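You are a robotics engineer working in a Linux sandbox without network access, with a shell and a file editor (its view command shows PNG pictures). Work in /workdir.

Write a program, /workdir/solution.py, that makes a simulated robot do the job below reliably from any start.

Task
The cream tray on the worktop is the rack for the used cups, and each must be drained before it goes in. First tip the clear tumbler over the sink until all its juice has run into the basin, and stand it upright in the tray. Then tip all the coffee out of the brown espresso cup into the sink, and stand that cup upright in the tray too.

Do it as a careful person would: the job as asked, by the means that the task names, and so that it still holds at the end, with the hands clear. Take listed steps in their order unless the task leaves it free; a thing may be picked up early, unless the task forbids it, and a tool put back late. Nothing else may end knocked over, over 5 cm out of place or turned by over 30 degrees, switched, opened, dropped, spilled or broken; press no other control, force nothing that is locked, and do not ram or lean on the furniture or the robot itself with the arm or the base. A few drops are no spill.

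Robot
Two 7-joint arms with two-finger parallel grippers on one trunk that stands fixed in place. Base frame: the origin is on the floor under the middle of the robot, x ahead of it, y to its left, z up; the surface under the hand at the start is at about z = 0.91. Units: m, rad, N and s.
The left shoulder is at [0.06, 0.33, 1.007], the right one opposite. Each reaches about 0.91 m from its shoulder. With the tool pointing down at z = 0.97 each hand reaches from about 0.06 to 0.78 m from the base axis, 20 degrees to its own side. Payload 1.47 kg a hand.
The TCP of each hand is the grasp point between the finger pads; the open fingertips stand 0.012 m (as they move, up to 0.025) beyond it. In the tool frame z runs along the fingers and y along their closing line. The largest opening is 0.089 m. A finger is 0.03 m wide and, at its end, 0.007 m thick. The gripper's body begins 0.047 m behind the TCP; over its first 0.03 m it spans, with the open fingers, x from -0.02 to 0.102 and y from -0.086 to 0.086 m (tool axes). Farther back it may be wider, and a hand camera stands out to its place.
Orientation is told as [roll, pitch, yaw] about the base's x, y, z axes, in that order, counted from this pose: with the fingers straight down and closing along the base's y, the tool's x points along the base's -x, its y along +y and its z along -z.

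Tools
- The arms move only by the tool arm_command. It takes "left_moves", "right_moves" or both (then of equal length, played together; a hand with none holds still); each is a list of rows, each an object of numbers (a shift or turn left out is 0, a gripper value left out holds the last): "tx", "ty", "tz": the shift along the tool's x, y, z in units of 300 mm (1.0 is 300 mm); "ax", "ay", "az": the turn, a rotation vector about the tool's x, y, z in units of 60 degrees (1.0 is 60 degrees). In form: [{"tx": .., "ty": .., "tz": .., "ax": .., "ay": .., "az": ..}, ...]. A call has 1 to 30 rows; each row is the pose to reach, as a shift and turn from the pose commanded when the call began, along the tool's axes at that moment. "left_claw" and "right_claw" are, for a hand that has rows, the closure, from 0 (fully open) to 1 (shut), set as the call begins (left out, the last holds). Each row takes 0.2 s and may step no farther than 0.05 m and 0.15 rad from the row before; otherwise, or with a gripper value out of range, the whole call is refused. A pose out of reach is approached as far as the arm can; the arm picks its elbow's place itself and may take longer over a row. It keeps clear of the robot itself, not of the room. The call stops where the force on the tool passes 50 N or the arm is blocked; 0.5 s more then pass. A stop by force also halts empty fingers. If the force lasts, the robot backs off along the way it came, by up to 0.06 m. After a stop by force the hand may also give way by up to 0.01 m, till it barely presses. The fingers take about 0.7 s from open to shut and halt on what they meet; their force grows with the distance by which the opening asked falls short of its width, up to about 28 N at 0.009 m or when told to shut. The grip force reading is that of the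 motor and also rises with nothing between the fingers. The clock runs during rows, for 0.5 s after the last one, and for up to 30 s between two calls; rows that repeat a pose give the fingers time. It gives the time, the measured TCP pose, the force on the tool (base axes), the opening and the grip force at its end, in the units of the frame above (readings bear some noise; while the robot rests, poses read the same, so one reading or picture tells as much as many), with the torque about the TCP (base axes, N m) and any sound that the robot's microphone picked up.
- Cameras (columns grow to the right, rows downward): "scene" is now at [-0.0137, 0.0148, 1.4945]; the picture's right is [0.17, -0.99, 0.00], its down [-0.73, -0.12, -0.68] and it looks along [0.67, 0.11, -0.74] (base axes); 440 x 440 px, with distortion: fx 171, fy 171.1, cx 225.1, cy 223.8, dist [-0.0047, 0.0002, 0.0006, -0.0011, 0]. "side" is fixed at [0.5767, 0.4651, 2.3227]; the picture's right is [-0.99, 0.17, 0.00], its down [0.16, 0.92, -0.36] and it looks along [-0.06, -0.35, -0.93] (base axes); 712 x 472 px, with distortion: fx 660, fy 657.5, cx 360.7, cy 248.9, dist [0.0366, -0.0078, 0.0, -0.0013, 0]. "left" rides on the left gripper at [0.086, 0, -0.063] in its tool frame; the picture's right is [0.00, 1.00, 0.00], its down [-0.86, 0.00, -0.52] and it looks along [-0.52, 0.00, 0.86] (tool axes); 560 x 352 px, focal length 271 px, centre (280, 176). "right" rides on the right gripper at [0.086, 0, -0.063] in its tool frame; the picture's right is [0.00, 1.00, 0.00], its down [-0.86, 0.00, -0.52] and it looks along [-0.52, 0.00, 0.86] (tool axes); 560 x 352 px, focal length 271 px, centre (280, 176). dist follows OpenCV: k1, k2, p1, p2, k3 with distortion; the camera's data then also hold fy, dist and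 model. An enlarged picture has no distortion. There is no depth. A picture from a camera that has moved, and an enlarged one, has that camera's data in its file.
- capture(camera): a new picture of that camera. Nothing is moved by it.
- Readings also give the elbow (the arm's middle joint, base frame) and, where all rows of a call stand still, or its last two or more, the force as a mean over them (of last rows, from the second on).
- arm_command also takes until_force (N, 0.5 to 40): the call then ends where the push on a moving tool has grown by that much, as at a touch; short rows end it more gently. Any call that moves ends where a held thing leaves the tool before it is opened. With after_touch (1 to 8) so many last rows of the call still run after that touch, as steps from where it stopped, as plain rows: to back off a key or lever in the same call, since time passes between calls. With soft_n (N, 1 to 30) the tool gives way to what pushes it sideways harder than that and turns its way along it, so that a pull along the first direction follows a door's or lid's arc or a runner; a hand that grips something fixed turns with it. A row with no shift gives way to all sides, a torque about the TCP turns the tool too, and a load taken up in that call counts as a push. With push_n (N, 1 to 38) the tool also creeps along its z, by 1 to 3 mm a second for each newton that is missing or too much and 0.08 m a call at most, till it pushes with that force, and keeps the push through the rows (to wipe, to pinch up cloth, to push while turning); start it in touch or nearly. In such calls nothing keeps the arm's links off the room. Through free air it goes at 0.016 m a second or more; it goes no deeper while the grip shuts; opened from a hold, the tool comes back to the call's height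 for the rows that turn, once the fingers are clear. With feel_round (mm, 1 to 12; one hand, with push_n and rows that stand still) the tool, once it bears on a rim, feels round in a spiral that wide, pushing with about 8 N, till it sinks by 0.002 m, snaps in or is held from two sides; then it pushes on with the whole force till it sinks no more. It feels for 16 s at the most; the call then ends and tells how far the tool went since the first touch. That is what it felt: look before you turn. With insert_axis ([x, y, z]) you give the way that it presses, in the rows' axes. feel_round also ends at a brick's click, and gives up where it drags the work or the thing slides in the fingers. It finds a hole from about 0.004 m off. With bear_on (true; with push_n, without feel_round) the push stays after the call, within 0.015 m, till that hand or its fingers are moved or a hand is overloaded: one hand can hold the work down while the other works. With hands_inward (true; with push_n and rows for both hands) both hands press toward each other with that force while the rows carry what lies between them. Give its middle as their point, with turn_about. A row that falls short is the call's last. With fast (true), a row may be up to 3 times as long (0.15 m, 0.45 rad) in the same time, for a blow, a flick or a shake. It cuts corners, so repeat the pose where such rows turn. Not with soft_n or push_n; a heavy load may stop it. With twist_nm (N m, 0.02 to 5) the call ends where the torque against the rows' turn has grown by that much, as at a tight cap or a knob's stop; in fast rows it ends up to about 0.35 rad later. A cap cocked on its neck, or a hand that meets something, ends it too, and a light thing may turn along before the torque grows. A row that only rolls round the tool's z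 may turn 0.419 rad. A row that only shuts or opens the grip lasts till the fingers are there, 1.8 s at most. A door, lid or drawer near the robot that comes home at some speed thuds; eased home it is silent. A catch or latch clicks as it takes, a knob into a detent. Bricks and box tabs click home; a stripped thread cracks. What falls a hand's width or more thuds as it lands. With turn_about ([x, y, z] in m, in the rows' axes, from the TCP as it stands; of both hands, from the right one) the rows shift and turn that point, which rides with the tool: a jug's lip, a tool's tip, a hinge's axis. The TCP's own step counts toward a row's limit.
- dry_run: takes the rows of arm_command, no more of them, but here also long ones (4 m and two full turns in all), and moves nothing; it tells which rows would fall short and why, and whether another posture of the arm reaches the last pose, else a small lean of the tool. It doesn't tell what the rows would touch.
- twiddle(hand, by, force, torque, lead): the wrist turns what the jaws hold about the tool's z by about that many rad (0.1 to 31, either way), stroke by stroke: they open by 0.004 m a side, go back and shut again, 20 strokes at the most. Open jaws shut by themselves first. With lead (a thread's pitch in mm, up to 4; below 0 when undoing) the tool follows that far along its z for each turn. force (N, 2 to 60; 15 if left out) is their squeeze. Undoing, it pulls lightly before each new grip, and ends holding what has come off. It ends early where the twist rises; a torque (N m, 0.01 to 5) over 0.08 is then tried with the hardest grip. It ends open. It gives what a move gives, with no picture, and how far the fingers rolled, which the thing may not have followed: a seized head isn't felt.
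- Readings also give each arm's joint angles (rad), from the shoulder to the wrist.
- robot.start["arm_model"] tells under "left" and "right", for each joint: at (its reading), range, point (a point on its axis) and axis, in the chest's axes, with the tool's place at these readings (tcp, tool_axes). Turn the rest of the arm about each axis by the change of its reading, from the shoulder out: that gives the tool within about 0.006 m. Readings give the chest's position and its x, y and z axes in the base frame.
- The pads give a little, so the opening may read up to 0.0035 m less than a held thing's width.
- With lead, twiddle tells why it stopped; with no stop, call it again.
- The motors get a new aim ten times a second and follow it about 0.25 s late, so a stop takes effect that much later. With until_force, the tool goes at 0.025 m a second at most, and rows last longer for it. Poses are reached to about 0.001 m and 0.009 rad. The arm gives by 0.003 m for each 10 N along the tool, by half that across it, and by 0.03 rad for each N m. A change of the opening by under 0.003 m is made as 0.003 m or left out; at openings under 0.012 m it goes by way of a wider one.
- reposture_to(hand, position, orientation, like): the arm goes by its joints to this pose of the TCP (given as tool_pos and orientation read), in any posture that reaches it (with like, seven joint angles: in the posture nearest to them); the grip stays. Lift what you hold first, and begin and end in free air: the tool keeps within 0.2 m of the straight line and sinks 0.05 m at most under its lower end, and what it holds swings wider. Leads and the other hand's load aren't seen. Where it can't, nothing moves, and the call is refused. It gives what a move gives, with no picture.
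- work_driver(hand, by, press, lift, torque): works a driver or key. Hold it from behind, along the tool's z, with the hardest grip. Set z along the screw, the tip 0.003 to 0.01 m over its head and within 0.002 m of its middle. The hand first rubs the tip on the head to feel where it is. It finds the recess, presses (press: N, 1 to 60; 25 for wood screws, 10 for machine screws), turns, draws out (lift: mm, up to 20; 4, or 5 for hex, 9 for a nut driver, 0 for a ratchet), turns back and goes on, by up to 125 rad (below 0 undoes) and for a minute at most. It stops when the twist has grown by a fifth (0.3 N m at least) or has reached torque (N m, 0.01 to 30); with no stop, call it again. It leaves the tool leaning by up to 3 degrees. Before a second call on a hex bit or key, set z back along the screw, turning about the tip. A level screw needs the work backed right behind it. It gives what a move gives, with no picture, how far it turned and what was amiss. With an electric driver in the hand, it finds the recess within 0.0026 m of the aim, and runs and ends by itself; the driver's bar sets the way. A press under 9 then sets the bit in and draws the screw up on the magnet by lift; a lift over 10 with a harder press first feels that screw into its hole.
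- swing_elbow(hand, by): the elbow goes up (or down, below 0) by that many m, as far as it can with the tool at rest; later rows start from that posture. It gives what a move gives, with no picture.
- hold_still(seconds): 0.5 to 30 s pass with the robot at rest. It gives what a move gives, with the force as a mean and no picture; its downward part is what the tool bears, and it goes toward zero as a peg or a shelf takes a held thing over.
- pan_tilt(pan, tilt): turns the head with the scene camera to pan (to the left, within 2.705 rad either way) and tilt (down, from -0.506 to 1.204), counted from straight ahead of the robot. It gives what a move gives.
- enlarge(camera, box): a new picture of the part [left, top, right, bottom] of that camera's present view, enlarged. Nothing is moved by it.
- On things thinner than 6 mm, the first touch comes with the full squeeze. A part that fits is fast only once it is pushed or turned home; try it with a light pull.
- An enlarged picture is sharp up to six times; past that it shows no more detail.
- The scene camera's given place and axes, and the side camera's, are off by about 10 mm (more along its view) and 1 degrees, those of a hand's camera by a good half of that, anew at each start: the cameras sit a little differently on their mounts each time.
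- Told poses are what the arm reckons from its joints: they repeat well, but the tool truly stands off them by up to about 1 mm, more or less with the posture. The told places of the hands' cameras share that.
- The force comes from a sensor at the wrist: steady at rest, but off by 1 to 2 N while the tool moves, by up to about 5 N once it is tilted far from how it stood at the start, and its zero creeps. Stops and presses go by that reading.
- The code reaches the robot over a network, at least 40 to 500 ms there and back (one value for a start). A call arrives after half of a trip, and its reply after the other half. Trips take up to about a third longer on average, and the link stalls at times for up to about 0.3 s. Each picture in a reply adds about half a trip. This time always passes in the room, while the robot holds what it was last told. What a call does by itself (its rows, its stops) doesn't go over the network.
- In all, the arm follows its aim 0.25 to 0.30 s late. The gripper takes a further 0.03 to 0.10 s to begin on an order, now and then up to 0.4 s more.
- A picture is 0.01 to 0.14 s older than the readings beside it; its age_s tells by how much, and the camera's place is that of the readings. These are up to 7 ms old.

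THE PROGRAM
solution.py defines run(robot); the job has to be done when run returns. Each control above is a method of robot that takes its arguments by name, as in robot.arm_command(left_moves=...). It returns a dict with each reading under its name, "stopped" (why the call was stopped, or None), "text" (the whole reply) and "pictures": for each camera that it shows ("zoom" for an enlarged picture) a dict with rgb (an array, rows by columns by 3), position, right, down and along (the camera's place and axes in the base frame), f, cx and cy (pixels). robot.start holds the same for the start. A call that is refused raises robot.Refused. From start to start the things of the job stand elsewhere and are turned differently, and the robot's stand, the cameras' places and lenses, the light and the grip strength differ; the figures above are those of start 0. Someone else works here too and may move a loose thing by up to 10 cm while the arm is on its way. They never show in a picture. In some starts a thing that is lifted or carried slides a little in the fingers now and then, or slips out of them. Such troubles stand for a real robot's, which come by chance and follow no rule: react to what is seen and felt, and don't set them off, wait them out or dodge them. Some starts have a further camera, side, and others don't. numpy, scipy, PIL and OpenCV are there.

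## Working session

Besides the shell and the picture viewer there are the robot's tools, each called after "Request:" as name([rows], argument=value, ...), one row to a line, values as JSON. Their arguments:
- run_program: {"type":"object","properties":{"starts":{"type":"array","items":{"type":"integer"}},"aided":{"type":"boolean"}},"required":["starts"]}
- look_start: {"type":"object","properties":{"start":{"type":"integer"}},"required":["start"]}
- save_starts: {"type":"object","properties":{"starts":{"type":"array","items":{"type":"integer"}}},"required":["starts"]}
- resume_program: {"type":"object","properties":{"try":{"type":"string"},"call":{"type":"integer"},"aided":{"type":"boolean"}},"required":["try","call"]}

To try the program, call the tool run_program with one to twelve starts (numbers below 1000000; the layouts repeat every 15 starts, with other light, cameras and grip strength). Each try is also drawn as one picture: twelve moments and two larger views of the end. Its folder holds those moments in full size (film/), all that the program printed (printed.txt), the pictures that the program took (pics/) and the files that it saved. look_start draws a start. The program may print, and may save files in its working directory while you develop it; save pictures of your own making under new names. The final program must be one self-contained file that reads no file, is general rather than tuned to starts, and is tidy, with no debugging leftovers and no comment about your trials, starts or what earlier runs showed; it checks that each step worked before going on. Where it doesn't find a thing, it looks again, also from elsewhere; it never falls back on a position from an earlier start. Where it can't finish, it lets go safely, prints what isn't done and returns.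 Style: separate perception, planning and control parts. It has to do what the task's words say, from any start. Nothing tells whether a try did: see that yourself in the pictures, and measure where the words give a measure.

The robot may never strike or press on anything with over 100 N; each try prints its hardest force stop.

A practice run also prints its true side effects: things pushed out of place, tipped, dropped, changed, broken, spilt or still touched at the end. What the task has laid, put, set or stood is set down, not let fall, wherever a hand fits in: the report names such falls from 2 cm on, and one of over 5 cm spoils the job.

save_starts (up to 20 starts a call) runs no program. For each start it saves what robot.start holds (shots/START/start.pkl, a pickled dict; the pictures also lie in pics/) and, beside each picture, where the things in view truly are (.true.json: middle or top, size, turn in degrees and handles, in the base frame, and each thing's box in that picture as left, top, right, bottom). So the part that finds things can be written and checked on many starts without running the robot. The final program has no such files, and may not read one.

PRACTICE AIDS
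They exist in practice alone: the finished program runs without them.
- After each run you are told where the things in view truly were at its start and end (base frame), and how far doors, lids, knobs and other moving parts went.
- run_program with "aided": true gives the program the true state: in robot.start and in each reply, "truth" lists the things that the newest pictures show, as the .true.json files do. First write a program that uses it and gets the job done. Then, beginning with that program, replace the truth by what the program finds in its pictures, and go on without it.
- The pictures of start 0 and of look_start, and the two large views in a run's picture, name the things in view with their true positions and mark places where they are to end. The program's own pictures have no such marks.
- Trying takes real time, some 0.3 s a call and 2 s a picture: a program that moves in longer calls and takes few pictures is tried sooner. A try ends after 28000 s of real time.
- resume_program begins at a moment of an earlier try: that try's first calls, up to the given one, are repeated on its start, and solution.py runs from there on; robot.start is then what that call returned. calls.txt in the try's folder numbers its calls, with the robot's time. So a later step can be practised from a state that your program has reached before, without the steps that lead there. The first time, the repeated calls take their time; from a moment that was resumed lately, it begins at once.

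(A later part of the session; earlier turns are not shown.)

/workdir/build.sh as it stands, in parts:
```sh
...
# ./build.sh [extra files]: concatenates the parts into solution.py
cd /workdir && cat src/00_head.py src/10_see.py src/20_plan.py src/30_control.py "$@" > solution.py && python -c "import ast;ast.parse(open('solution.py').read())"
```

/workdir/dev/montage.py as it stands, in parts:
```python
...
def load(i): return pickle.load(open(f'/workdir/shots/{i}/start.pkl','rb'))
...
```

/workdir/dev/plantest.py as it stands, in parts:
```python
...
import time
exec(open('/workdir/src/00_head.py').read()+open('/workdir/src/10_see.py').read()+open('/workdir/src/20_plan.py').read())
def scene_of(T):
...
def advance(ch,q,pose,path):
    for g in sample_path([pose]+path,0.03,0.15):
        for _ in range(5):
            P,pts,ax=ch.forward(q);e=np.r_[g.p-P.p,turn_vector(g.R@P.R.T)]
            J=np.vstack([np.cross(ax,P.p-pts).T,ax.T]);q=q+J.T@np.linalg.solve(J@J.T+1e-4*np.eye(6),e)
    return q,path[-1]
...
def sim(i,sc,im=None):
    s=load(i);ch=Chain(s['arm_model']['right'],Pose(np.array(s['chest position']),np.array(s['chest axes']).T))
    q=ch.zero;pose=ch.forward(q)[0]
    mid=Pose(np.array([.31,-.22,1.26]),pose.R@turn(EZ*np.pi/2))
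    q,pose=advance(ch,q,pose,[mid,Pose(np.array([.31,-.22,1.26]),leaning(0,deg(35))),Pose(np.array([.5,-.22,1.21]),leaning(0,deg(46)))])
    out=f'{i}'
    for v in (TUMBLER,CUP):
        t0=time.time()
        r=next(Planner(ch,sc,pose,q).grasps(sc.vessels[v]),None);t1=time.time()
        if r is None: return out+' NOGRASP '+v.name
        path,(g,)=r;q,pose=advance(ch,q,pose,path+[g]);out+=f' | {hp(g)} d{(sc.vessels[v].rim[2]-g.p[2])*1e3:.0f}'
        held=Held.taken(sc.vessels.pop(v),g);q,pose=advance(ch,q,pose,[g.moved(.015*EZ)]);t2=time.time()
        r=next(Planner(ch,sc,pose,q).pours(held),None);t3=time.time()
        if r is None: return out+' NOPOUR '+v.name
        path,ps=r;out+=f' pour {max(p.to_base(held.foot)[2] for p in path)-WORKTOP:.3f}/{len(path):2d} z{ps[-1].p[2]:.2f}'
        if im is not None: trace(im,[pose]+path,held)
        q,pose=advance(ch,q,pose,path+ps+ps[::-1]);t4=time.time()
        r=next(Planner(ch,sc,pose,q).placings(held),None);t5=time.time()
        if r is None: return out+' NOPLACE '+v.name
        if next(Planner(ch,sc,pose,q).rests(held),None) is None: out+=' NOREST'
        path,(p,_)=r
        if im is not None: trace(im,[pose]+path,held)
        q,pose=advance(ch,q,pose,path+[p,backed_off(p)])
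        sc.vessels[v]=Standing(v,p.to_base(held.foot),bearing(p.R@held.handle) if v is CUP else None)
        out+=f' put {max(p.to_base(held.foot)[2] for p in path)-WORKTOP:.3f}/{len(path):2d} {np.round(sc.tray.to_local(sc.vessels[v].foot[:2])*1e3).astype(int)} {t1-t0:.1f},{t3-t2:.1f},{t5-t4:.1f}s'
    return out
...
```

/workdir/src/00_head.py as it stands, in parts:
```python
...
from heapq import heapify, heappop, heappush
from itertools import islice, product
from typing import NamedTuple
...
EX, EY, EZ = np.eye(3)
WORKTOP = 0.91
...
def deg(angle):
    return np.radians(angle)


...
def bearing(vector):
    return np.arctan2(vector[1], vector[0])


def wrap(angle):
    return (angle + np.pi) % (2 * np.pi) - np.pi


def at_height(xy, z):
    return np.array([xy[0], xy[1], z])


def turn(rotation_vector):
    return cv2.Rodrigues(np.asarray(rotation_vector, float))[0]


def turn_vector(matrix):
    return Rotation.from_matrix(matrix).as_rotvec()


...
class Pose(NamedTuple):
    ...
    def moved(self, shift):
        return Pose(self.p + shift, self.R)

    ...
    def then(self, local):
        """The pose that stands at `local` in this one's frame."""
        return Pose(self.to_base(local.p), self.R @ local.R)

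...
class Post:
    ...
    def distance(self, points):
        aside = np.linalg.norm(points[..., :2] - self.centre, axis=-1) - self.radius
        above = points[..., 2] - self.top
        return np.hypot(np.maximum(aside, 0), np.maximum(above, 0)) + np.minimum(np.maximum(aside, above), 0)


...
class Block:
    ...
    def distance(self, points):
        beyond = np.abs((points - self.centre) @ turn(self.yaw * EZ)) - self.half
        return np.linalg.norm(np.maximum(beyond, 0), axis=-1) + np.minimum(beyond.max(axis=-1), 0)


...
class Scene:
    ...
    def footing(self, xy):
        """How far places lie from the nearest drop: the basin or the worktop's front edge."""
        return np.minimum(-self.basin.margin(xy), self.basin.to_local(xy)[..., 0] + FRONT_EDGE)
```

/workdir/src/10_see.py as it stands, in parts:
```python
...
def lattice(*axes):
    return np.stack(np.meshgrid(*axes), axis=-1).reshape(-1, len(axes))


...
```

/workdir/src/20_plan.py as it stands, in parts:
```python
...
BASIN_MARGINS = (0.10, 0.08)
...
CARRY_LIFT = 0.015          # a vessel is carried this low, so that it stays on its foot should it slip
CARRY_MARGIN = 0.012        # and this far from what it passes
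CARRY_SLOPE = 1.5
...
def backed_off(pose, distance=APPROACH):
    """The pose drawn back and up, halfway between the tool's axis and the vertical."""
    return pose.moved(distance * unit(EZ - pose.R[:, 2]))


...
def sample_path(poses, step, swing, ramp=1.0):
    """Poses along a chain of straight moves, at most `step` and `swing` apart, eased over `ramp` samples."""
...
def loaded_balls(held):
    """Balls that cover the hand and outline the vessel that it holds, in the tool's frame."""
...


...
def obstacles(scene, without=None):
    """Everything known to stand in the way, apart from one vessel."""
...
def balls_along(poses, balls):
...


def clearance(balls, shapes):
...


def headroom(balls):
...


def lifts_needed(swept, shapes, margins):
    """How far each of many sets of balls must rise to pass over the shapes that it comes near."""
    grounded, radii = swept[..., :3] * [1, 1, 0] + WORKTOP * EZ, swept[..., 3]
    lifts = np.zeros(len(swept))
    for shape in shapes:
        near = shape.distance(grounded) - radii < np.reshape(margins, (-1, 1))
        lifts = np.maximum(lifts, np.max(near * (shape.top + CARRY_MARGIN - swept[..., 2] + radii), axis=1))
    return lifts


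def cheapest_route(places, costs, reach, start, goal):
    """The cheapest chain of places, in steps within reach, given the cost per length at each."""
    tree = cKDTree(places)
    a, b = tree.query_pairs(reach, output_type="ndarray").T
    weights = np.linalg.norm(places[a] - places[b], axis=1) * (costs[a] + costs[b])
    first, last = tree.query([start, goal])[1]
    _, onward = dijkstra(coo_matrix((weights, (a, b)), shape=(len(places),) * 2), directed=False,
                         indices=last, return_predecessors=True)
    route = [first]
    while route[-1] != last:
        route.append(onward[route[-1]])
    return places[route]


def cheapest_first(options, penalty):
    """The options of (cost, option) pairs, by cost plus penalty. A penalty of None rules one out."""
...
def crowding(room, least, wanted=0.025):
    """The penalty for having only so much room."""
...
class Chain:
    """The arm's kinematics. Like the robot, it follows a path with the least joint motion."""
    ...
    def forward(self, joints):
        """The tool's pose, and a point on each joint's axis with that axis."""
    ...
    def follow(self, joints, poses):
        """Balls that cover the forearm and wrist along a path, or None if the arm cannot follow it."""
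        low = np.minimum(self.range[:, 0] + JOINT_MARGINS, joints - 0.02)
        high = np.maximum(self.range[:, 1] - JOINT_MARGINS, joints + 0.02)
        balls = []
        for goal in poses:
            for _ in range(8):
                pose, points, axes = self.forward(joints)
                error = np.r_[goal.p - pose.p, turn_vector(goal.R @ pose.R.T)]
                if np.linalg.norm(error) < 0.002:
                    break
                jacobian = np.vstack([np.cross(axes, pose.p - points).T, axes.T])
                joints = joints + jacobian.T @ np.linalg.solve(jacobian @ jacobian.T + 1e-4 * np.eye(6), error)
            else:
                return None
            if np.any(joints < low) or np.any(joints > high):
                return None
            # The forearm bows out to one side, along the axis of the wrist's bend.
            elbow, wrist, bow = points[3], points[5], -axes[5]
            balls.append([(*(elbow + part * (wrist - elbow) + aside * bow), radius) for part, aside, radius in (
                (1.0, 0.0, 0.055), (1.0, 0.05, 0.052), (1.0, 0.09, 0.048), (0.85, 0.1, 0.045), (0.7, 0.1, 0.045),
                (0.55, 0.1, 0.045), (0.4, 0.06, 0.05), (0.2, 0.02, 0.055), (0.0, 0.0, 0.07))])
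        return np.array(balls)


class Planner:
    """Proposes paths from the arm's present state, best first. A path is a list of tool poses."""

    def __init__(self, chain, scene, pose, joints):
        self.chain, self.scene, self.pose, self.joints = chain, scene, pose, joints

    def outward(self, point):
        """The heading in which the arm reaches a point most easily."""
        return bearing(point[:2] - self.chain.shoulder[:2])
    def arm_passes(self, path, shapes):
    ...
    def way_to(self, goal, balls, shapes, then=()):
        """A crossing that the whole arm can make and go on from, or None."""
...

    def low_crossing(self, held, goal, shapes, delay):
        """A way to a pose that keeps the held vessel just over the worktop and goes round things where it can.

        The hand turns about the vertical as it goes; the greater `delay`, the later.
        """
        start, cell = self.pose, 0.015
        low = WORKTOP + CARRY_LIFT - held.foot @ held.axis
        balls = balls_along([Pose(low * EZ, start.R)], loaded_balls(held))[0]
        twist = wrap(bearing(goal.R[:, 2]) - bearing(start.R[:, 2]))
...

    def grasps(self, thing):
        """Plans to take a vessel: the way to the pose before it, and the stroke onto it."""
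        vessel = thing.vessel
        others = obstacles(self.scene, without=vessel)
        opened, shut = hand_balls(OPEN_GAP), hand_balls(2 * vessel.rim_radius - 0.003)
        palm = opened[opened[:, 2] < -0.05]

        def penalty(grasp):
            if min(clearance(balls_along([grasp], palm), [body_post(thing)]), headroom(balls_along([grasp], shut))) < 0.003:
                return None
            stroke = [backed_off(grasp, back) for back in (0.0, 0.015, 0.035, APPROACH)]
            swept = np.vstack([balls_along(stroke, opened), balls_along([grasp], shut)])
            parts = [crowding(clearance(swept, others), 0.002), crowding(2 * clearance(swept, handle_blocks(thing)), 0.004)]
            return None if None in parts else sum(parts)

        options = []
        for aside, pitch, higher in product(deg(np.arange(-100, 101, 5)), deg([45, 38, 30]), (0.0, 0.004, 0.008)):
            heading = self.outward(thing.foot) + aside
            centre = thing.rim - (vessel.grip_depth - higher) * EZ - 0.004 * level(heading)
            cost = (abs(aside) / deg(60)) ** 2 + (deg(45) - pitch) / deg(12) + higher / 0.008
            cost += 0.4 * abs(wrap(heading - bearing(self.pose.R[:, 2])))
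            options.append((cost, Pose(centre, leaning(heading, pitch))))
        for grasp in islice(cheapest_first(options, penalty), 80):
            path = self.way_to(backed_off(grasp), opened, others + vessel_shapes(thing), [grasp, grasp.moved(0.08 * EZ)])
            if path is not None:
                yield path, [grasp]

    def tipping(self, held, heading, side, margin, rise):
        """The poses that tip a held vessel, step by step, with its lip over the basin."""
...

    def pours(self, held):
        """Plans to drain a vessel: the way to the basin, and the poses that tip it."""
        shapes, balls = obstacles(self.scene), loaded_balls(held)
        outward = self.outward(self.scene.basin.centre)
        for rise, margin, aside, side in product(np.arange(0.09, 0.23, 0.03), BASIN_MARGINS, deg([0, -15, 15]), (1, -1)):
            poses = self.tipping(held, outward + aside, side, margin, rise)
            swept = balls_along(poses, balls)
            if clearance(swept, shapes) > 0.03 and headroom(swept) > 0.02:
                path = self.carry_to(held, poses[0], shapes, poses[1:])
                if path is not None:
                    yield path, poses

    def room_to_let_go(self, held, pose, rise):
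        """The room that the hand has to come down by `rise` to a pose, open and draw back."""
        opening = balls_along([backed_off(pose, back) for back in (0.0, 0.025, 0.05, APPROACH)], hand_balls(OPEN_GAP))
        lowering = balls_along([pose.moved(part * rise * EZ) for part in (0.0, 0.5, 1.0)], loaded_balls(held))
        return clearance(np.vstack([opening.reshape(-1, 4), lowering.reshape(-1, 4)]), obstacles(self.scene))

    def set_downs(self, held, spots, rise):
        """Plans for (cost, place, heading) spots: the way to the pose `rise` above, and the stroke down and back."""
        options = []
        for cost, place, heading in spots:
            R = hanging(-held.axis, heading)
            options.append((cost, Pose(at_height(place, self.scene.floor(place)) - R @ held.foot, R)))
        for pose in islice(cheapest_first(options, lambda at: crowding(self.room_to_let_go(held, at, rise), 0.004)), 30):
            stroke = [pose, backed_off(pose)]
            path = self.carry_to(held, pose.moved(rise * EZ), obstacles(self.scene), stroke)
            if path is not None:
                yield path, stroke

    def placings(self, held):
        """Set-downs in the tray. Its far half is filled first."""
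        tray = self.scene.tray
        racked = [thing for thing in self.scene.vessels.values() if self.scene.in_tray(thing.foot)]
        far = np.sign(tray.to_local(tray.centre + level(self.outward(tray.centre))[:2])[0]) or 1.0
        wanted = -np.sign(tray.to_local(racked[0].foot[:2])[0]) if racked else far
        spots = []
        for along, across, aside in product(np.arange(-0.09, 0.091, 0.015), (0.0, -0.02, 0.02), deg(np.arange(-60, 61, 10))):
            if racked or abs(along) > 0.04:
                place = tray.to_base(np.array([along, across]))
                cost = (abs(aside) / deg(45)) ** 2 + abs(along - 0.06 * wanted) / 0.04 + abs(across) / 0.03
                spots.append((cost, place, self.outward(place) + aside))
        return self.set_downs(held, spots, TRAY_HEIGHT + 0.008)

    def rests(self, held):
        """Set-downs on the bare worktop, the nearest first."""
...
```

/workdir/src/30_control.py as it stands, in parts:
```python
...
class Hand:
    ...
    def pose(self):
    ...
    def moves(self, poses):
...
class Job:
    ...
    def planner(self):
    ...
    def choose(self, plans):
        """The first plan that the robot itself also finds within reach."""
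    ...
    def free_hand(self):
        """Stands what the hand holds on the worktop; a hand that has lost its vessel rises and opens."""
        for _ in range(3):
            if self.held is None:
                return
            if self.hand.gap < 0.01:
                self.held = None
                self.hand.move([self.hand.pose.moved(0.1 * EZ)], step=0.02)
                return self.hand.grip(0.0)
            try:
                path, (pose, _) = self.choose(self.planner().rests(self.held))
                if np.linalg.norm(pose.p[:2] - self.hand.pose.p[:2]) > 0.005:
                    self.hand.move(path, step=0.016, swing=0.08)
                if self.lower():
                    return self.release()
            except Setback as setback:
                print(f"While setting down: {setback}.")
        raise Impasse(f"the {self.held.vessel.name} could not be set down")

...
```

```bash
cd /workdir && cut -c1-230 runs/009_start12/log.txt; echo; cut -c1-200 runs/009_start10/log.txt
```

```text
3.3 find_sink [0.3495, -0.1752, 1.2673] F [0.3, 0.3, 0.0] g 0.0887 q [1.3, -0.4, -0.6, 1.4, -0.2, 2.0, -2.4]  
5.6  [0.3299, -0.2198, 1.2595] F [0.2, 0.3, 0.3] g 0.0887 q [1.3, -0.5, -0.5, 1.5, -0.3, 2.0, -2.4]  
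8.9  [0.3297, -0.2199, 1.2602] F [0.0, -0.1, 0.1] g 0.0887 q [0.5, -0.4, -0.1, 1.6, -0.0, 2.0, 0.4]  
11.2 survey [0.3302, -0.2203, 1.2597] F [0.7, 0.6, -0.1] g 0.0887 q [0.5, -0.9, 0.1, 2.1, -0.3, 1.4, 0.5]  
     #1 CHANGE DOUBT None [('esp', [0.586, 0.039]), ('tum', [0.364, -0.098]), ('whi', [0.502, -0.365])]
14.4 survey [0.5005, -0.2198, 1.2103] F [0.2, 0.7, -0.2] g 0.0887 q [0.4, -0.6, -0.1, 2.2, -0.4, 0.8, 0.5]  
     #2 CHANGE  [ 0.771 -0.259  0.185] [('esp', [0.586, 0.038])]
17.8 take/approach [0.3331, -0.1102, 1.0455] F [0.2, 0.3, 0.4] g 0.0887 q [0.7, -1.0, 0.1, 2.9, -0.4, 0.5, 0.6]  
     #3   [ 0.771 -0.259  0.185] [('tum', [0.364, -0.095])]
22.8 take [0.3605, -0.0964, 0.9757] F [0.5, 0.6, 0.2] g 0.0887 q [0.5, -0.7, 0.2, 3.0, -0.5, 0.2, 0.7]  
     #4 held [-0.  -1.1  1.9] 0.91
24.8 take/grip [0.3607, -0.0965, 0.9758] F [0.5, 0.6, 0.3] g 0.0772 q [0.5, -0.7, 0.2, 3.0, -0.5, 0.2, 0.7]  
26.3 take [0.3602, -0.096, 0.9909] F [0.4, 0.7, -3.3] g 0.0772 q [0.5, -0.8, 0.1, 2.9, -0.4, 0.2, 0.7]  
     #5 held [0.  0.1 0.4] 0.93
     #5   [ 0.771 -0.259  0.185] []
29.7 drain/carry [0.4471, -0.0907, 0.9906] F [0.2, 0.4, -3.2] g 0.0772 q [0.6, -0.4, -0.1, 2.8, -0.5, 0.0, 0.4]  
     #6 held [-0.1  0.   0.5] 0.93
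     #6   [ 0.771 -0.259  0.185] []
33.0 drain/carry [0.534, -0.0911, 0.9901] F [0.6, -0.1, -3.1] g 0.0772 q [1.2, -0.2, -0.8, 2.5, -0.1, 0.0, -0.1]  
     #7 held [-0.1  0.   0.6] 0.93
     #7   [ 0.77  -0.261  0.18 ] [('esp', [0.584, 0.035])]
36.0 drain/carry [0.6196, -0.083, 0.9912] F [0.4, 0.7, -3.0] g 0.0772 q [2.5, -0.2, -2.0, 2.2, 0.1, 0.1, -0.3]  
     #8 held [-0.1  0.1  0.5] 0.93
     #8   [ 0.77  -0.26   0.179] []
39.0 drain/carry [0.6825, -0.0275, 0.9907] F [0.7, 0.8, -2.9] g 0.0772 q [2.9, -0.4, -2.4, 1.9, -0.2, 0.2, -0.2]  
     #9 held [-0.1  0.1  0.5] 0.96
     #9   [ 0.77  -0.26   0.179] []
42.1 drain/carry [0.6879, 0.0564, 0.9907] F [-0.1, 0.1, -3.3] g 0.0772 q [3.0, -0.7, -2.3, 1.6, -0.7, 0.3, 0.2]  
     #10 held [-0.1  0.1  0.5] 0.91
     #10   [ 0.77  -0.26   0.179] []
45.2 drain/carry [0.6384, 0.1278, 0.9905] F [0.4, 0.2, -3.0] g 0.0772 q [3.0, -0.7, -2.2, 1.6, -1.0, 0.4, 0.5]  
     #11 held [-0.1 -0.   0.6] 0.96
     #11   [ 0.77  -0.26   0.179] []
48.2 drain/carry [0.6013, 0.1874, 1.0106] F [0.5, 0.2, -3.1] g 0.0772 q [3.1, -0.9, -2.0, 1.5, -1.2, 0.6, 0.5]  
     #12 held [-0.1  0.   0.5] 0.96
     #12   [ 0.77  -0.26   0.179] []
50.9 drain/tip [0.6134, 0.1837, 1.0114] F [0.4, 0.5, -3.1] g 0.0772 q [3.1, -1.2, -1.5, 1.3, -1.5, 1.1, 0.2]  
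52.8 drain/tip [0.6015, 0.1874, 1.0109] F [0.5, 0.2, -3.0] g 0.0772 q [3.0, -1.2, -1.6, 1.5, -1.7, 0.9, 0.6]  
Stopped: row 1 steps farther than a row can; nothing moved.
56.2 give_up/free_hand [0.6617, 0.0671, 0.9902] F [0.3, 0.4, -3.2] g 0.0772 q [2.7, -1.3, -1.5, 1.6, -1.6, 0.9, 0.4]  
58.7 give_up/free_hand/lower [0.662, 0.0672, 0.9785] F [0.1, 0.2, -2.0] g 0.0772 q [2.7, -1.3, -1.5, 1.6, -1.6, 0.8, 0.4] stopped in row 9 (right hand): the force on the tool changed by as much as was asked; the commanded pose now
     #13 held [-0.1 -0.   0.6] 0.93
     #13   [ 0.77  -0.26   0.179] []
61.2 give_up/free_hand/release/grip [0.6623, 0.0672, 0.9785] F [0.2, 0.3, -0.1] g 0.0887 q [2.7, -1.3, -1.5, 1.6, -1.6, 0.8, 0.4]  
63.2 give_up/free_hand/release [0.6428, 0.0449, 1.0479] F [0.8, 0.4, -0.1] g 0.0887 q [2.6, -1.2, -1.4, 1.7, -1.5, 0.9, 0.4]  
     #14   [ 0.77  -0.26   0.179] [('tum', [0.664, 0.065])]
Not done: the tumbler is not drained.
Not done: the espresso cup is not drained.

3.8 find_sink [0.3231, -0.2217, 1.234] F [0.1, 0.3, 0.0] g 0.0887 q [1.1, -0.6, -0.4, 1.7, -0.2, 2.0, -2.4]  
5.8  [0.3303, -0.2204, 1.2602] F [0.0, 0.2, -0.1] g 0.0887 q [1.2, -0.5, -0.4, 1.5, -0.2, 2.0, -2.5]  
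9.0  [0.3299, -0.22, 1.2601] F [0.1, -0.1, 0.2] g 0.0887 q [0.4, -0.4, -0.0, 1.6, -0.0, 2.0, 0.4]  
11.2 survey [0.3303, -0.2207, 1.2598] F [0.1, -1.0, -0.6] g 0.0887 q [0.4, -0.9, 0.1, 2.1, -0.2, 1.4, 0.5]  
     #1 CHANGE DOUBT None [('tum', [0.359, -0.09]), ('esp', [0.465, -0.186]), ('whi', [0.461, -0.466])]
14.2 survey [0.5003, -0.2198, 1.2096] F [0.5, -1.4, -0.5] g 0.0887 q [0.3, -0.6, 0.0, 2.2, -0.3, 0.8, 0.5]  
     #2 CHANGE  [ 0.755 -0.308 -0.047] [('esp', [0.465, -0.186]), ('whi', [0.462, -0.465])]
17.1 take/approach [0.3298, -0.1023, 1.0449] F [1.2, -1.0, -0.5] g 0.0887 q [0.6, -1.0, 0.2, 2.9, -0.3, 0.5, 0.5]  
     #3   [ 0.755 -0.308 -0.047] [('tum', [0.359, -0.086]), ('esp', [0.463, -0.185])]
21.5 take [0.355, -0.0877, 0.9761] F [1.3, -1.0, -0.4] g 0.0887 q [0.5, -0.8, 0.2, 3.0, -0.3, 0.2, 0.6]  
     #4 held [ 0.5 -0.5  0.6] 1.00
23.2 take/grip [0.355, -0.0879, 0.9764] F [1.2, -1.0, -0.4] g 0.0784 q [0.5, -0.8, 0.2, 3.0, -0.3, 0.2, 0.6]  
24.6 take [0.3541, -0.0874, 0.991] F [0.7, -0.7, -3.4] g 0.0784 q [0.5, -0.8, 0.2, 3.0, -0.3, 0.2, 0.6]  
     #5 held [0.3 0.  0.7] 0.86
     #5   [ 0.755 -0.308 -0.047] []
27.2 drain/carry [0.44, -0.0498, 0.9901] F [1.5, -0.7, -3.7] g 0.0784 q [0.5, -0.4, 0.1, 2.7, -0.4, 0.0, 0.4]  
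     #6 held [0.4 0.4 0.2] 0.98
     #6   [ 0.755 -0.308 -0.047] []
29.7 drain/carry [0.524, -0.0343, 0.9915] F [1.4, -0.6, -3.6] g 0.0784 q [1.1, -0.1, -0.5, 2.4, 0.1, -0.0, -0.2]  
     #7 held [0.4 0.5 0.2] 0.95
     #7   [ 0.755 -0.308 -0.047] []
32.4 drain/carry [0.5965, 0.0106, 0.9914] F [1.7, -0.9, -3.3] g 0.0784 q [1.3, 0.3, -0.8, 2.0, 1.1, 0.2, -1.0]  
     #8 held [0.3 0.4 0.4] 0.98
     #8   [ 0.755 -0.308 -0.047] []
34.9 drain/carry [0.6007, 0.0877, 1.0112] F [2.1, -0.7, -3.4] g 0.0784 q [1.3, 0.4, -0.7, 1.8, 1.0, 0.4, -0.9]  
     #9 held [0.2 0.4 0.3] 1.00
     #9   [ 0.755 -0.308 -0.047] []
42.1 drain/tip [0.6202, 0.1288, 1.068] F [3.1, -1.1, -3.2] g 0.0784 q [-0.0, 0.6, 1.0, 1.8, 0.6, -0.4, -3.1]  
44.0 drain/tip [0.6018, 0.1278, 1.1006] F [3.7, -2.1, -3.8] g 0.0784 q [0.0, 0.6, 0.8, 2.0, -0.0, -0.8, -2.7]  
45.8 drain/tip/wait [0.6017, 0.1279, 1.1008] F [3.8, -2.2, -3.8] g 0.0784 q [0.0, 0.6, 0.8, 2.0, -0.0, -0.8, -2.7]  
51.4 drain/tip [0.6002, 0.0879, 1.0111] F [1.7, -1.1, -3.2] g 0.0784 q [0.9, 0.3, -0.3, 1.9, 0.7, 0.2, -0.7]  
     #10 held [0.3 0.5 0.4] 0.95
     #10   [ 0.755 -0.308 -0.047] []
     LIQ tumbler 0.044
54.7 stand_in_tray/carry [0.6078, -0.0008, 0.9913] F [1.4, -0.7, -2.8] g 0.0784 q [0.9, 0.2, -0.3, 2.1, 0.7, 0.1, -0.7]  
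     #11 held [0.4 0.3 0.4] 0.95
     #11   [ 0.755 -0.308 -0.047] []
57.4 stand_in_tray/carry [0.6602, -0.084, 0.9901] F [1.2, -0.9, -3.0] g 0.0784 q [0.8, 0.2, -0.4, 2.0, 0.8, 0.1, -0.7]  
     #12 held [ 0.4 -0.2  1.3] 0.86
     #12   [ 0.755 -0.308 -0.047] []
59.9 stand_in_tray/carry [0.7049, -0.1532, 1.0149] F [0.9, -1.1, -3.4] g 0.0784 q [0.8, 0.3, -0.5, 1.9, 0.7, 0.2, -0.6]  
     #13 held [0.6 0.3 0.1] 0.93
     #13   [ 0.751 -0.31  -0.055] []
62.7 stand_in_tray/carry [0.7101, -0.2362, 1.03] F [0.6, -0.9, -3.1] g 0.0784 q [0.7, 0.2, -0.6, 2.0, 0.6, 0.2, -0.6]  
     #14 held [-0.7 -0.2  3.9] 0.85
     #14   [ 0.752 -0.308 -0.048] []
65.2 stand_in_tray/carry [0.7394, -0.2976, 0.9912] F [0.4, -1.1, -3.1] g 0.0784 q [0.6, 0.4, -0.5, 1.9, 0.9, 0.2, -0.8]  
     #15 held [0.6 0.1 0.2] 0.91
     #15   [ 0.751 -0.307 -0.053] []
68.0 stand_in_tray/carry [0.8108, -0.3098, 1.0287] F [0.3, -1.4, -3.4] g 0.0784 q [0.6, 0.6, -0.7, 1.5, 0.7, 0.4, -0.5]  
     #16 held [0.7 0.  0.2] 0.91
     #16   [ 0.753 -0.31  -0.043] []
72.4 stand_in_tray/lower [0.8108, -0.3102, 0.9805] F [0.2, -1.5, -2.1] g 0.0784 q [0.5, 0.6, -0.6, 1.6, 0.8, 0.3, -0.6] stopped in row 16 (right hand): the force on the tool changed by as much as was 
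     #17 held [0.5 0.  0.5] 0.95
     #17   [ 0.752 -0.309 -0.049] []
74.5 stand_in_tray/release/grip [0.8109, -0.3102, 0.9804] F [0.5, -1.2, -0.6] g 0.0887 q [0.5, 0.6, -0.6, 1.6, 0.8, 0.3, -0.6]  
76.3 stand_in_tray/release [0.7814, -0.3103, 1.0503] F [0.2, -1.3, -0.8] g 0.0887 q [0.7, 0.5, -0.7, 1.6, 0.7, 0.4, -0.4]  
     #18   [ 0.752 -0.31  -0.043] [('tum', [0.815, -0.31])]
80.0 take/approach [0.4308, -0.1912, 1.0166] F [0.9, -1.4, -0.9] g 0.0887 q [0.8, -0.8, -0.4, 2.8, -1.1, 0.5, 1.0]  
     #19   [ 0.756 -0.309 -0.043] [('esp', [0.464, -0.186])]
84.5 take [0.4602, -0.1853, 0.9476] F [0.6, -1.0, -0.5] g 0.0884 q [0.7, -0.4, -0.5, 2.7, -1.5, 0.2, 1.5]  
     #20 held [ 0.9 -0.7 -0.2] 0.96
86.4 take/grip [0.46, -0.1851, 0.9478] F [0.5, -1.5, -0.4] g 0.0624 q [0.7, -0.4, -0.5, 2.7, -1.5, 0.2, 1.5]  
87.8 take [0.4592, -0.1852, 0.9626] F [0.7, -1.4, -1.5] g 0.0624 q [0.7, -0.5, -0.5, 2.7, -1.4, 0.2, 1.3]  
     #21 held [1.  0.4 0.8] 0.93
     #21   [ 0.756 -0.309 -0.043] []
90.5 drain/carry [0.5048, -0.111, 0.9622] F [1.1, -1.2, -1.7] g 0.0624 q [0.8, -0.2, -0.5, 2.5, -1.3, 0.0, 1.3]  
     #22 held [0.8 0.5 1. ] 0.93
     #22   [ 0.756 -0.309 -0.043] []
93.1 drain/carry [0.5666, -0.0496, 0.9621] F [1.6, -1.5, -1.8] g 0.0624 q [0.7, 0.1, -0.2, 2.4, 0.0, -0.1, -0.0]  
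     #23 held [0.8 0.8 0.9] 0.96
     #23   [ 0.756 -0.309 -0.043] []
95.6 drain/carry [0.5983, 0.0272, 0.9631] F [2.0, -0.9, -1.4] g 0.0624 q [0.5, 0.3, 0.2, 2.1, 0.4, -0.0, -0.4]  
     #24 held [0.7 0.8 0.6] 0.93
     #24   [ 0.756 -0.309 -0.043] []
97.9 drain/carry [0.5991, 0.097, 0.9832] F [2.2, -0.8, -1.5] g 0.0624 q [0.5, 0.3, 0.2, 1.9, 0.3, 0.1, -0.4]  
     #25 held [0.5 0.9 0.9] 0.96
     #25   [ 0.756 -0.309 -0.043] []
104.9 drain/tip [0.6134, 0.1292, 1.039] F [3.2, -1.4, -1.3] g 0.0621 q [0.5, 0.4, 0.1, 1.9, -0.3, -0.4, -1.9]  
106.7 drain/tip [0.6027, 0.127, 1.0732] F [3.8, -2.1, -1.9] g 0.0621 q [0.6, 0.5, -0.0, 2.0, -0.2, -0.9, -2.2]  
108.4 drain/tip/wait [0.6027, 0.1271, 1.0731] F [3.9, -2.2, -2.0] g 0.0621 q [0.6, 0.5, -0.0, 2.0, -0.2, -0.9, -2.2]  
114.1 drain/tip [0.5995, 0.0965, 0.9826] F [2.2, -0.9, -1.3] g 0.0621 q [0.5, 0.3, 0.2, 1.9, 0.2, 0.1, -0.4]  
     #26 held [0.5 0.9 1.1] 0.96
     #26   [ 0.756 -0.309 -0.043] []
     LIQ espresso cup 0.306
117.1 stand_in_tray/carry [0.6043, 0.0073, 0.9638] F [1.6, -0.9, -1.4] g 0.0621 q [0.4, 0.2, 0.2, 2.1, 0.3, -0.0, -0.3]  
     #27 held [0.7 0.9 0.9] 0.96
     #27   [ 0.756 -0.309 -0.043] []
119.6 stand_in_tray/carry [0.6422, -0.0763, 0.9619] F [1.4, -0.7, -1.2] g 0.0621 q [0.3, 0.2, 0.1, 2.2, 0.3, -0.0, -0.3]  
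     #28 held [0.9 0.7 0.7] 0.93
     #28   [ 0.756 -0.309 -0.043] []
122.1 stand_in_tray/carry [0.6797, -0.1552, 0.9784] F [0.9, -1.4, -1.6] g 0.0621 q [0.3, 0.2, -0.0, 2.1, 0.3, 0.0, -0.3]  
     #29 held [0.9 0.5 0.9] 0.93
     #29   [ 0.756 -0.311 -0.048] []
124.6 stand_in_tray/carry [0.6788, -0.2371, 1.0023] F [0.7, -1.1, -1.6] g 0.0621 q [0.3, 0.1, -0.2, 2.2, 0.2, 0.1, -0.1]  
     #30 held [1.1 0.3 0.8] 0.91
     #30   [ 0.756 -0.311 -0.048] []
127.0 stand_in_tray/carry [0.6774, -0.3058, 1.0002] F [0.4, -1.4, -1.6] g 0.0621 q [0.3, 0.1, -0.2, 2.2, 0.2, 0.1, -0.1]  
     #31 held [1.  0.3 1. ] 0.91
     #31   [ 0.756 -0.308 -0.035] []
131.1 stand_in_tray/lower [0.6781, -0.3053, 0.9519] F [0.5, -1.4, -0.5] g 0.0621 q [0.1, 0.2, -0.0, 2.2, 0.3, -0.1, -0.3] stopped in row 16 (right hand): the force on the tool changed by as much as wa
     #32 held [1.  0.3 1.2] 0.89
     #32   [ 0.756 -0.31  -0.042] []
133.0 stand_in_tray/release/grip [0.6781, -0.3053, 0.9519] F [0.4, -1.4, -0.6] g 0.0887 q [0.1, 0.2, -0.0, 2.2, 0.3, -0.1, -0.3]  
134.8 stand_in_tray/release [0.6482, -0.3072, 1.0211] F [0.4, -1.3, -0.9] g 0.0887 q [0.3, -0.0, -0.3, 2.3, 0.0, 0.1, -0.0]  
     #33   [ 0.756 -0.308 -0.037] [('esp', [0.682, -0.305])]
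138.0 survey [0.5004, -0.2187, 1.2091] F [0.4, -1.6, -0.9] g 0.0887 q [0.3, -0.6, 0.0, 2.2, -0.3, 0.7, 0.5]  
     #34   [ 0.755 -0.308 -0.046] [('tum', [0.809, -0.308]), ('esp', [0.682, -0.305]), ('whi', [0.462, -0.465])]
```

```bash
cd /workdir/dev && cat > t6.py <<'EOF'
from plantest import *
import pickle
np.set_printoptions(precision=2,suppress=True,linewidth=150)
def track(ch,q,poses,damp,clip,tol,it=12):
    for g in poses:
        for _ in range(it):
            P,pts,ax=ch.forward(q);e=np.r_[g.p-P.p,turn_vector(g.R@P.R.T)]
            if np.linalg.norm(e)<tol: break
            J=np.vstack([np.cross(ax,P.p-pts).T,ax.T]);d=J.T@np.linalg.solve(J@J.T+damp*np.eye(6),e)
            q=q+d*min(1,clip/np.abs(d).max())
    return q
D=[]
for i in(10,12):
    s=load(i);ch=Chain(s['arm_model']['right'],Pose(np.array(s['chest position']),np.array(s['chest axes']).T))
    for q0,k,q1 in pickle.load(open(f'/workdir/runs/009_start{i}/moves.pkl','rb')):
        if 'right_moves' not in k or 'until_force' in k or np.abs(q1).max()>2.99: continue
        P=ch.forward(np.array(q0))[0]
        poses=[P.then(Pose(0.3*np.array([r['tx'],r['ty'],r['tz']]),turn(deg(60)*np.array([r['ax'],r['ay'],r['az']])))) for r in k['right_moves']]
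        D.append((ch,np.array(q0),P,poses,np.array(q1)))
for res in(None,(0.04,0.2),(0.02,0.1)):
  for damp,clip,tol in((1e-4,9,.002),(1e-4,.2,.002),(1e-4,.2,.0005),(1e-3,.2,.002),(1e-5,.1,.002),(4e-4,.2,.001)):
    E=np.array([np.abs(track(ch,q0,poses if res is None else sample_path([P]+poses,*res),damp,clip,tol)-q1).max() for ch,q0,P,poses,q1 in D])
    print(res,damp,clip,tol,np.percentile(E,[50,75,90,100]),E.mean())
for ch,q0,P,poses,q1 in D:
    q=track(ch,q0,poses,1e-4,.2,.002)
    if np.abs(q-q1).max()>0.15: print(q0,q1,q-q1)
EOF
python t6.py
```

```text
None 0.0001 9 0.002 [0.01 0.03 0.06 0.38] 0.028893261756393472
None 0.0001 0.2 0.002 [0.01 0.03 0.06 0.38] 0.028245267831787917
None 0.0001 0.2 0.0005 [0.01 0.03 0.06 0.38] 0.028447469605506252
None 0.001 0.2 0.002 [0.01 0.02 0.05 0.38] 0.0278084527407562
None 1e-05 0.1 0.002 [0.01 0.03 0.05 0.37] 0.027795460809344686
None 0.0004 0.2 0.001 [0.01 0.03 0.05 0.38] 0.027208035588423662
(0.04, 0.2) 0.0001 9 0.002 [0.01 0.03 0.07 0.42] 0.0328237926482539
(0.04, 0.2) 0.0001 0.2 0.002 [0.01 0.03 0.06 0.39] 0.029561070672102032
(0.04, 0.2) 0.0001 0.2 0.0005 [0.01 0.03 0.07 0.39] 0.02956048556932132
(0.04, 0.2) 0.001 0.2 0.002 [0.02 0.03 0.06 0.39] 0.03133284842782573
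(0.04, 0.2) 1e-05 0.1 0.002 [0.01 0.03 0.05 0.37] 0.027811921632301204
(0.04, 0.2) 0.0004 0.2 0.001 [0.01 0.03 0.07 0.39] 0.030022367162796458
(0.02, 0.1) 0.0001 9 0.002 [0.01 0.03 0.05 0.39] 0.02981614185051126
(0.02, 0.1) 0.0001 0.2 0.002 [0.01 0.03 0.06 0.39] 0.028708495388654585
(0.02, 0.1) 0.0001 0.2 0.0005 [0.01 0.03 0.06 0.39] 0.028640119438511857
(0.02, 0.1) 0.001 0.2 0.002 [0.01 0.03 0.05 0.38] 0.02866607198438554
(0.02, 0.1) 1e-05 0.1 0.002 [0.01 0.03 0.05 0.37] 0.028330159109820625
(0.02, 0.1) 0.0004 0.2 0.001 [0.01 0.03 0.05 0.38] 0.0278639731847799
[-0.01  0.56  0.96  1.84  0.65 -0.38 -3.08] [ 0.02  0.6   0.83  1.98 -0.01 -0.77 -2.74] [-0.18  0.19  0.34 -0.01  0.15 -0.01 -0.38]
```

```bash
cd /workdir && python - <<'EOF'
s=open('src/20_plan.py').read()
s=s.replace('''            for _ in range(8):
                pose, points''','''            for _ in range(12):
                pose, points''')
s=s.replace('''                joints = joints + jacobian.T @ np.linalg.solve(jacobian @ jacobian.T + 1e-4 * np.eye(6), error)
''','''                step = jacobian.T @ np.linalg.solve(jacobian @ jacobian.T + 1e-4 * np.eye(6), error)
                joints = joints + step * min(1.0, 0.2 / np.abs(step).max())
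''')
a=s.index("    def low_crossing(self");b=s.index("    def grasps(self")
s=s[:a]+'''    def carries(self, held, sequels):
        """Plans that bring a held vessel to the first of some poses and go on through them, low ways first."""
        shapes, balls = obstacles(self.scene), loaded_balls(held)
        sequels, again = tee(sequels)
        for goal, *sequel in islice(sequels, 6):
            for path in LowCarry(self.scene, held, self.pose, goal).paths():
                swept = balls_along(sample_path(path, 0.01, 0.1), balls)
                if clearance(swept, shapes) > 0 and self.arm_passes(path + sequel, shapes):
                    yield path, [goal, *sequel]
                    break
        for goal, *sequel in islice(again, 30):
            path = self.way_to(goal, balls, shapes, sequel)
            if path is not None:
                yield path, [goal, *sequel]

'''+s[b:]
s=s.replace('''class Planner:''','''class LowCarry:
    """Ways that keep a held vessel just over the worktop, and take it round things rather than over them."""

    CELL = 0.015

    def __init__(self, scene, held, start, goal):
        self.scene, self.shapes, self.start, self.goal = scene, obstacles(scene), start, goal
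        self.low = WORKTOP + CARRY_LIFT - held.foot @ held.axis
        self.balls = balls_along([Pose(self.low * EZ, start.R)], loaded_balls(held))[0]
        self.twist = wrap(bearing(goal.R[:, 2]) - bearing(start.R[:, 2]))

    def lifts(self, places, angles, margins):
        """How far the hand, turned by these angles at these places, must rise to pass over what it comes near."""
        spun = np.outer(np.exp(1j * angles), self.balls[:, :2] @ [1, 1j]) + (places @ [1, 1j])[:, None]
        grounded = np.dstack([spun.real, spun.imag, np.full(spun.shape, WORKTOP)])
        radii, lifts = self.balls[:, 3], np.zeros(len(places))
        for shape in self.shapes:
            near = shape.distance(grounded) - radii < np.reshape(margins, (-1, 1))
            lifts = np.maximum(lifts, np.max(near * (shape.top + CARRY_MARGIN - self.balls[:, 2] + radii), axis=1))
        return lifts

    def hazards(self, places, lifts):
        """The cost per length of being there, which grows with the way that the vessel could fall."""
        falls = np.clip(CARRY_LIFT + lifts, 0.08 * (self.scene.footing(places) < 0.015), 0.2)
        return 1 + (falls / 0.02) ** 2

    def route(self):
        ends = np.array([self.start.p[:2], self.goal.p[:2]])
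        xs, ys = map(np.arange, ends.min(axis=0) - 0.16, ends.max(axis=0) + 0.16, (self.CELL, self.CELL))
        places = lattice(xs, ys)
        done, left = (np.linalg.norm(places - end, axis=1) for end in ends)
        costs = self.hazards(places, self.lifts(places, self.twist * done / (done + left + 1e-6), CARRY_MARGIN + 0.006))
        costs = ndimage.gaussian_filter(costs.reshape(len(ys), len(xs)), 0.7).ravel()
        corners = [ends[0], *cheapest_route(places, costs, 2.3 * self.CELL, *ends)[1:-1], ends[1]]
        steps = sample_path([Pose(at_height(place, 0.0), np.eye(3)) for place in corners], 0.008, 1.0)
        smooth = ndimage.gaussian_filter1d([pose.p[:2] for pose in steps], 1.5, axis=0, mode="nearest")
        return np.vstack([ends[0], smooth[:-1], ends[1]])

    def paths(self):
        """Paths along the best route. They differ in when and how far the hand turns on its way."""
        route = self.route()
        along = np.r_[0, np.cumsum(np.linalg.norm(np.diff(route, axis=0), axis=1))]
        part = along / max(along[-1], 1e-6)
        margins = np.minimum(0.4 * np.minimum(along, along[-1] - along), CARRY_MARGIN)
        options = []
        for delay, swerve in product((1.0, 0.5, 2.0), (0.0, 0.3, -0.3, 0.6, -0.6, 0.9, -0.9)):
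            angles = self.twist * part ** delay + swerve * np.sin(np.pi * part)
            lifts = ndimage.maximum_filter1d(self.lifts(route, angles, margins), 3)
            cost = np.mean(self.hazards(route, lifts)) + abs(swerve) + 0.2 * (delay != 1.0)
            options.append((cost, angles, self.low + lifts))
        for _, angles, heights in sorted(options, key=lambda option: option[0]):
            heights[[0, -1]] = np.maximum(heights[[0, -1]], [self.start.p[2], self.goal.p[2]])
            heights = np.max(heights - CARRY_SLOPE * np.abs(along - along[:, None]), axis=1)
            yield [Pose(at_height(place, z), turn(angle * EZ) @ self.start.R)
                   for place, z, angle in zip(route, heights, angles)] + [self.goal]


class Planner:''')
a=s.index("def lifts_needed");b=s.index("def cheapest_route")
s=s[:a]+s[b:]
a=s.index("    def pours(self");b=s.index("    def room_to_let_go")
s=s[:a]+'''    def pours(self, held):
        """Plans to drain a vessel: the way to the basin, and the poses that tip it."""
        shapes, balls = obstacles(self.scene), loaded_balls(held)
        outward = self.outward(self.scene.basin.centre)

        def is_clear(poses):
            swept = balls_along(poses, balls)
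            return clearance(swept, shapes) > 0.03 and headroom(swept) > 0.02

        options = product(np.arange(0.09, 0.23, 0.03), BASIN_MARGINS, deg([0, -15, 15]), (1, -1))
        return self.carries(held, filter(is_clear, (self.tipping(held, outward + aside, side, margin, rise)
                                                    for rise, margin, aside, side in options)))

'''+s[b:]
a=s.index("        for pose in islice(cheapest_first(options, lambda at");b=s.index("    def placings")
s=s[:a]+'''        poses = cheapest_first(options, lambda pose: crowding(self.room_to_let_go(held, pose, rise), 0.004))
        return self.carries(held, ([pose.moved(rise * EZ), pose, backed_off(pose)] for pose in poses))

'''+s[b:]
open('src/20_plan.py','w').write(s)
s=open('src/00_head.py').read()
s=s.replace("from itertools import islice, product","from itertools import islice, product, tee")
open('src/00_head.py','w').write(s)
s=open('src/30_control.py').read()
s=s.replace("path, (pose, _) = self.choose(self.planner().rests(self.held))\n                if np.linalg.norm(pose.p[:2]","path, _ = self.choose(self.planner().rests(self.held))\n                if np.linalg.norm(path[-1].p[:2]")
open('src/30_control.py','w').write(s)
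t=open('dev/plantest.py').read()
t=t.replace("path,(p,_)=r","path,(_,p,_)=r").replace("for _ in range(5):\n            P,pts,ax=ch.forward(q);e=np.r_[g.p-P.p,turn_vector(g.R@P.R.T)]","for _ in range(12):\n            P,pts,ax=ch.forward(q);e=np.r_[g.p-P.p,turn_vector(g.R@P.R.T)]\n            if np.linalg.norm(e)<0.001: break").replace("q=q+J.T@np.linalg.solve(J@J.T+1e-4*np.eye(6),e)","d=J.T@np.linalg.solve(J@J.T+1e-4*np.eye(6),e);q=q+d*min(1,.2/np.abs(d).max())").replace(".31,-.22",".33,-.22")
t=t.replace("q,pose=advance(ch,q,pose,path+ps+ps[::-1]);","q,pose=advance(ch,q,pose,path+ps+ps[::-1]);out+=' q%.1f,%.1f'%(q[2],q[4]);")
open('dev/plantest.py','w').write(t)
EOF
cd dev && python plantest.py
```

```text
0 | h  -0 p 45 d26 pour 0.035/54 z1.10 q0.7,-0.3 put 0.055/60 [60  0] 0.2,0.3,0.3s | h   8 p 45 d16 pour 0.035/33 z1.08 q0.5,-1.0 put 0.055/49 [-75   0] 0.0,1.2,0.3s
1 | h   5 p 45 d26 pour 0.035/62 z1.10 q0.7,-0.7 put 0.055/46 [60  0] 0.0,0.3,0.2s | h  82 p 38 d20 pour 0.035/42 z1.07 q0.3,-0.2 put 0.055/85 [-60   0] 0.1,0.2,0.4s
2 | h   1 p 45 d26 pour 0.055/59 z1.10 q0.3,-0.0 put 0.055/27 [-60   0] 0.0,0.3,0.2s | h  30 p 45 d16 pour 0.055/41 z1.08 q0.5,-0.4 put 0.055/60 [60 20] 0.0,0.3,0.4s
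3 | h   7 p 45 d26 pour 0.055/64 z1.10 q0.9,-0.9 put 0.055/37 [60  0] 0.1,0.4,0.2s | h  49 p 45 d16 pour 0.035/52 z1.08 q0.3,-0.6 put 0.055/74 [-75   0] 0.1,0.9,0.5s
4 | h  21 p 45 d26 pour 0.055/58 z1.10 q0.3,0.1 put 0.055/47 [60  0] 0.0,0.3,0.3s | h -33 p 45 d20 pour 0.035/50 z1.07 q-0.1,0.8 put 0.055/91 [-60  20] 0.1,2.5,0.5s
5 | h  -4 p 45 d22 pour 0.035/88 z1.11 q0.5,-0.2 put 0.055/67 [60  0] 0.0,0.6,0.4s | h  38 p 45 d20 pour 0.035/27 z1.07 q0.1,0.2 put 0.055/54 [-75   0] 0.0,0.2,0.4s
6 | h  -1 p 45 d26 pour 0.055/70 z1.10 q-0.0,0.4 put 0.055/56 [60  0] 0.0,0.4,0.3s | h  88 p 45 d16 pour 0.035/34 z1.08 q-0.6,1.0 put 0.055/47 [-75   0] 0.1,0.3,0.3s
7 | h   2 p 45 d26 pour 0.055/54 z1.10 q0.6,-0.4 put 0.055/25 [-60   0] 0.0,0.3,0.2s | h  77 p 45 d16 pour 0.055/43 z1.08 q0.2,0.0 put 0.055/60 [60  0] 0.1,0.3,0.4s
8 | h   4 p 45 d26 pour 0.055/65 z1.10 q0.2,0.0 put 0.055/55 [60  0] 0.0,0.4,0.3s | h  73 p 45 d20 pour 0.035/46 z1.07 q-0.0,0.4 put 0.055/48 [-75   0] 0.1,0.3,0.3s
9 | h   8 p 45 d26 pour 0.035/65 z1.10 q0.9,-0.9 put 0.055/42 [60  0] 0.0,0.3,0.2s | h  23 p 45 d20 pour 0.035/35 z1.07 q0.5,-0.5 put 0.055/75 [-60  20] 0.0,0.2,0.4s
10 | h  24 p 45 d26 pour 0.035/46 z1.10 q0.5,0.0 put 0.055/65 [-60   0] 0.0,0.3,0.4s | h  14 p 45 d20 pour 0.035/44 z1.07 q0.3,0.1 put 0.055/55 [75  0] 0.0,0.3,0.3s
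11 | h   5 p 45 d26 pour 0.035/60 z1.10 q0.9,-1.0 put 0.055/57 [60  0] 0.0,0.4,1.1s | h  25 p 45 d20 pour 0.035/49 z1.07 q-0.3,0.6 put 0.055/56 [-75   0] 0.0,0.3,0.3s
12 | h  23 p 45 d26 pour 0.035/78 z1.10 q-0.3,0.6 put 0.055/70 [-60   0] 0.0,0.4,0.4s | h -30 p 45 d20 pour 0.035/23 z1.07 q-0.3,0.6 put 0.055/64 [75  0] 0.1,0.1,0.5s
13 | h  26 p 45 d26 pour 0.035/88 z1.10 q-0.7,0.8 put 0.055/73 [-60   0] 0.0,0.4,0.4s | h  38 p 45 d16 pour 0.036/40 z1.08 q-0.6,1.0 put 0.055/56 [60  0] 0.2,0.3,0.5s
14 | h   6 p 45 d26 pour 0.035/42 z1.10 q1.0,-0.9 put 0.055/71 [-60   0] 0.0,0.3,3.0s | h  23 p 45 d16 pour 0.035/36 z1.08 q0.3,-0.1 put 0.055/58 [75  0] 0.0,0.3,0.4s
```

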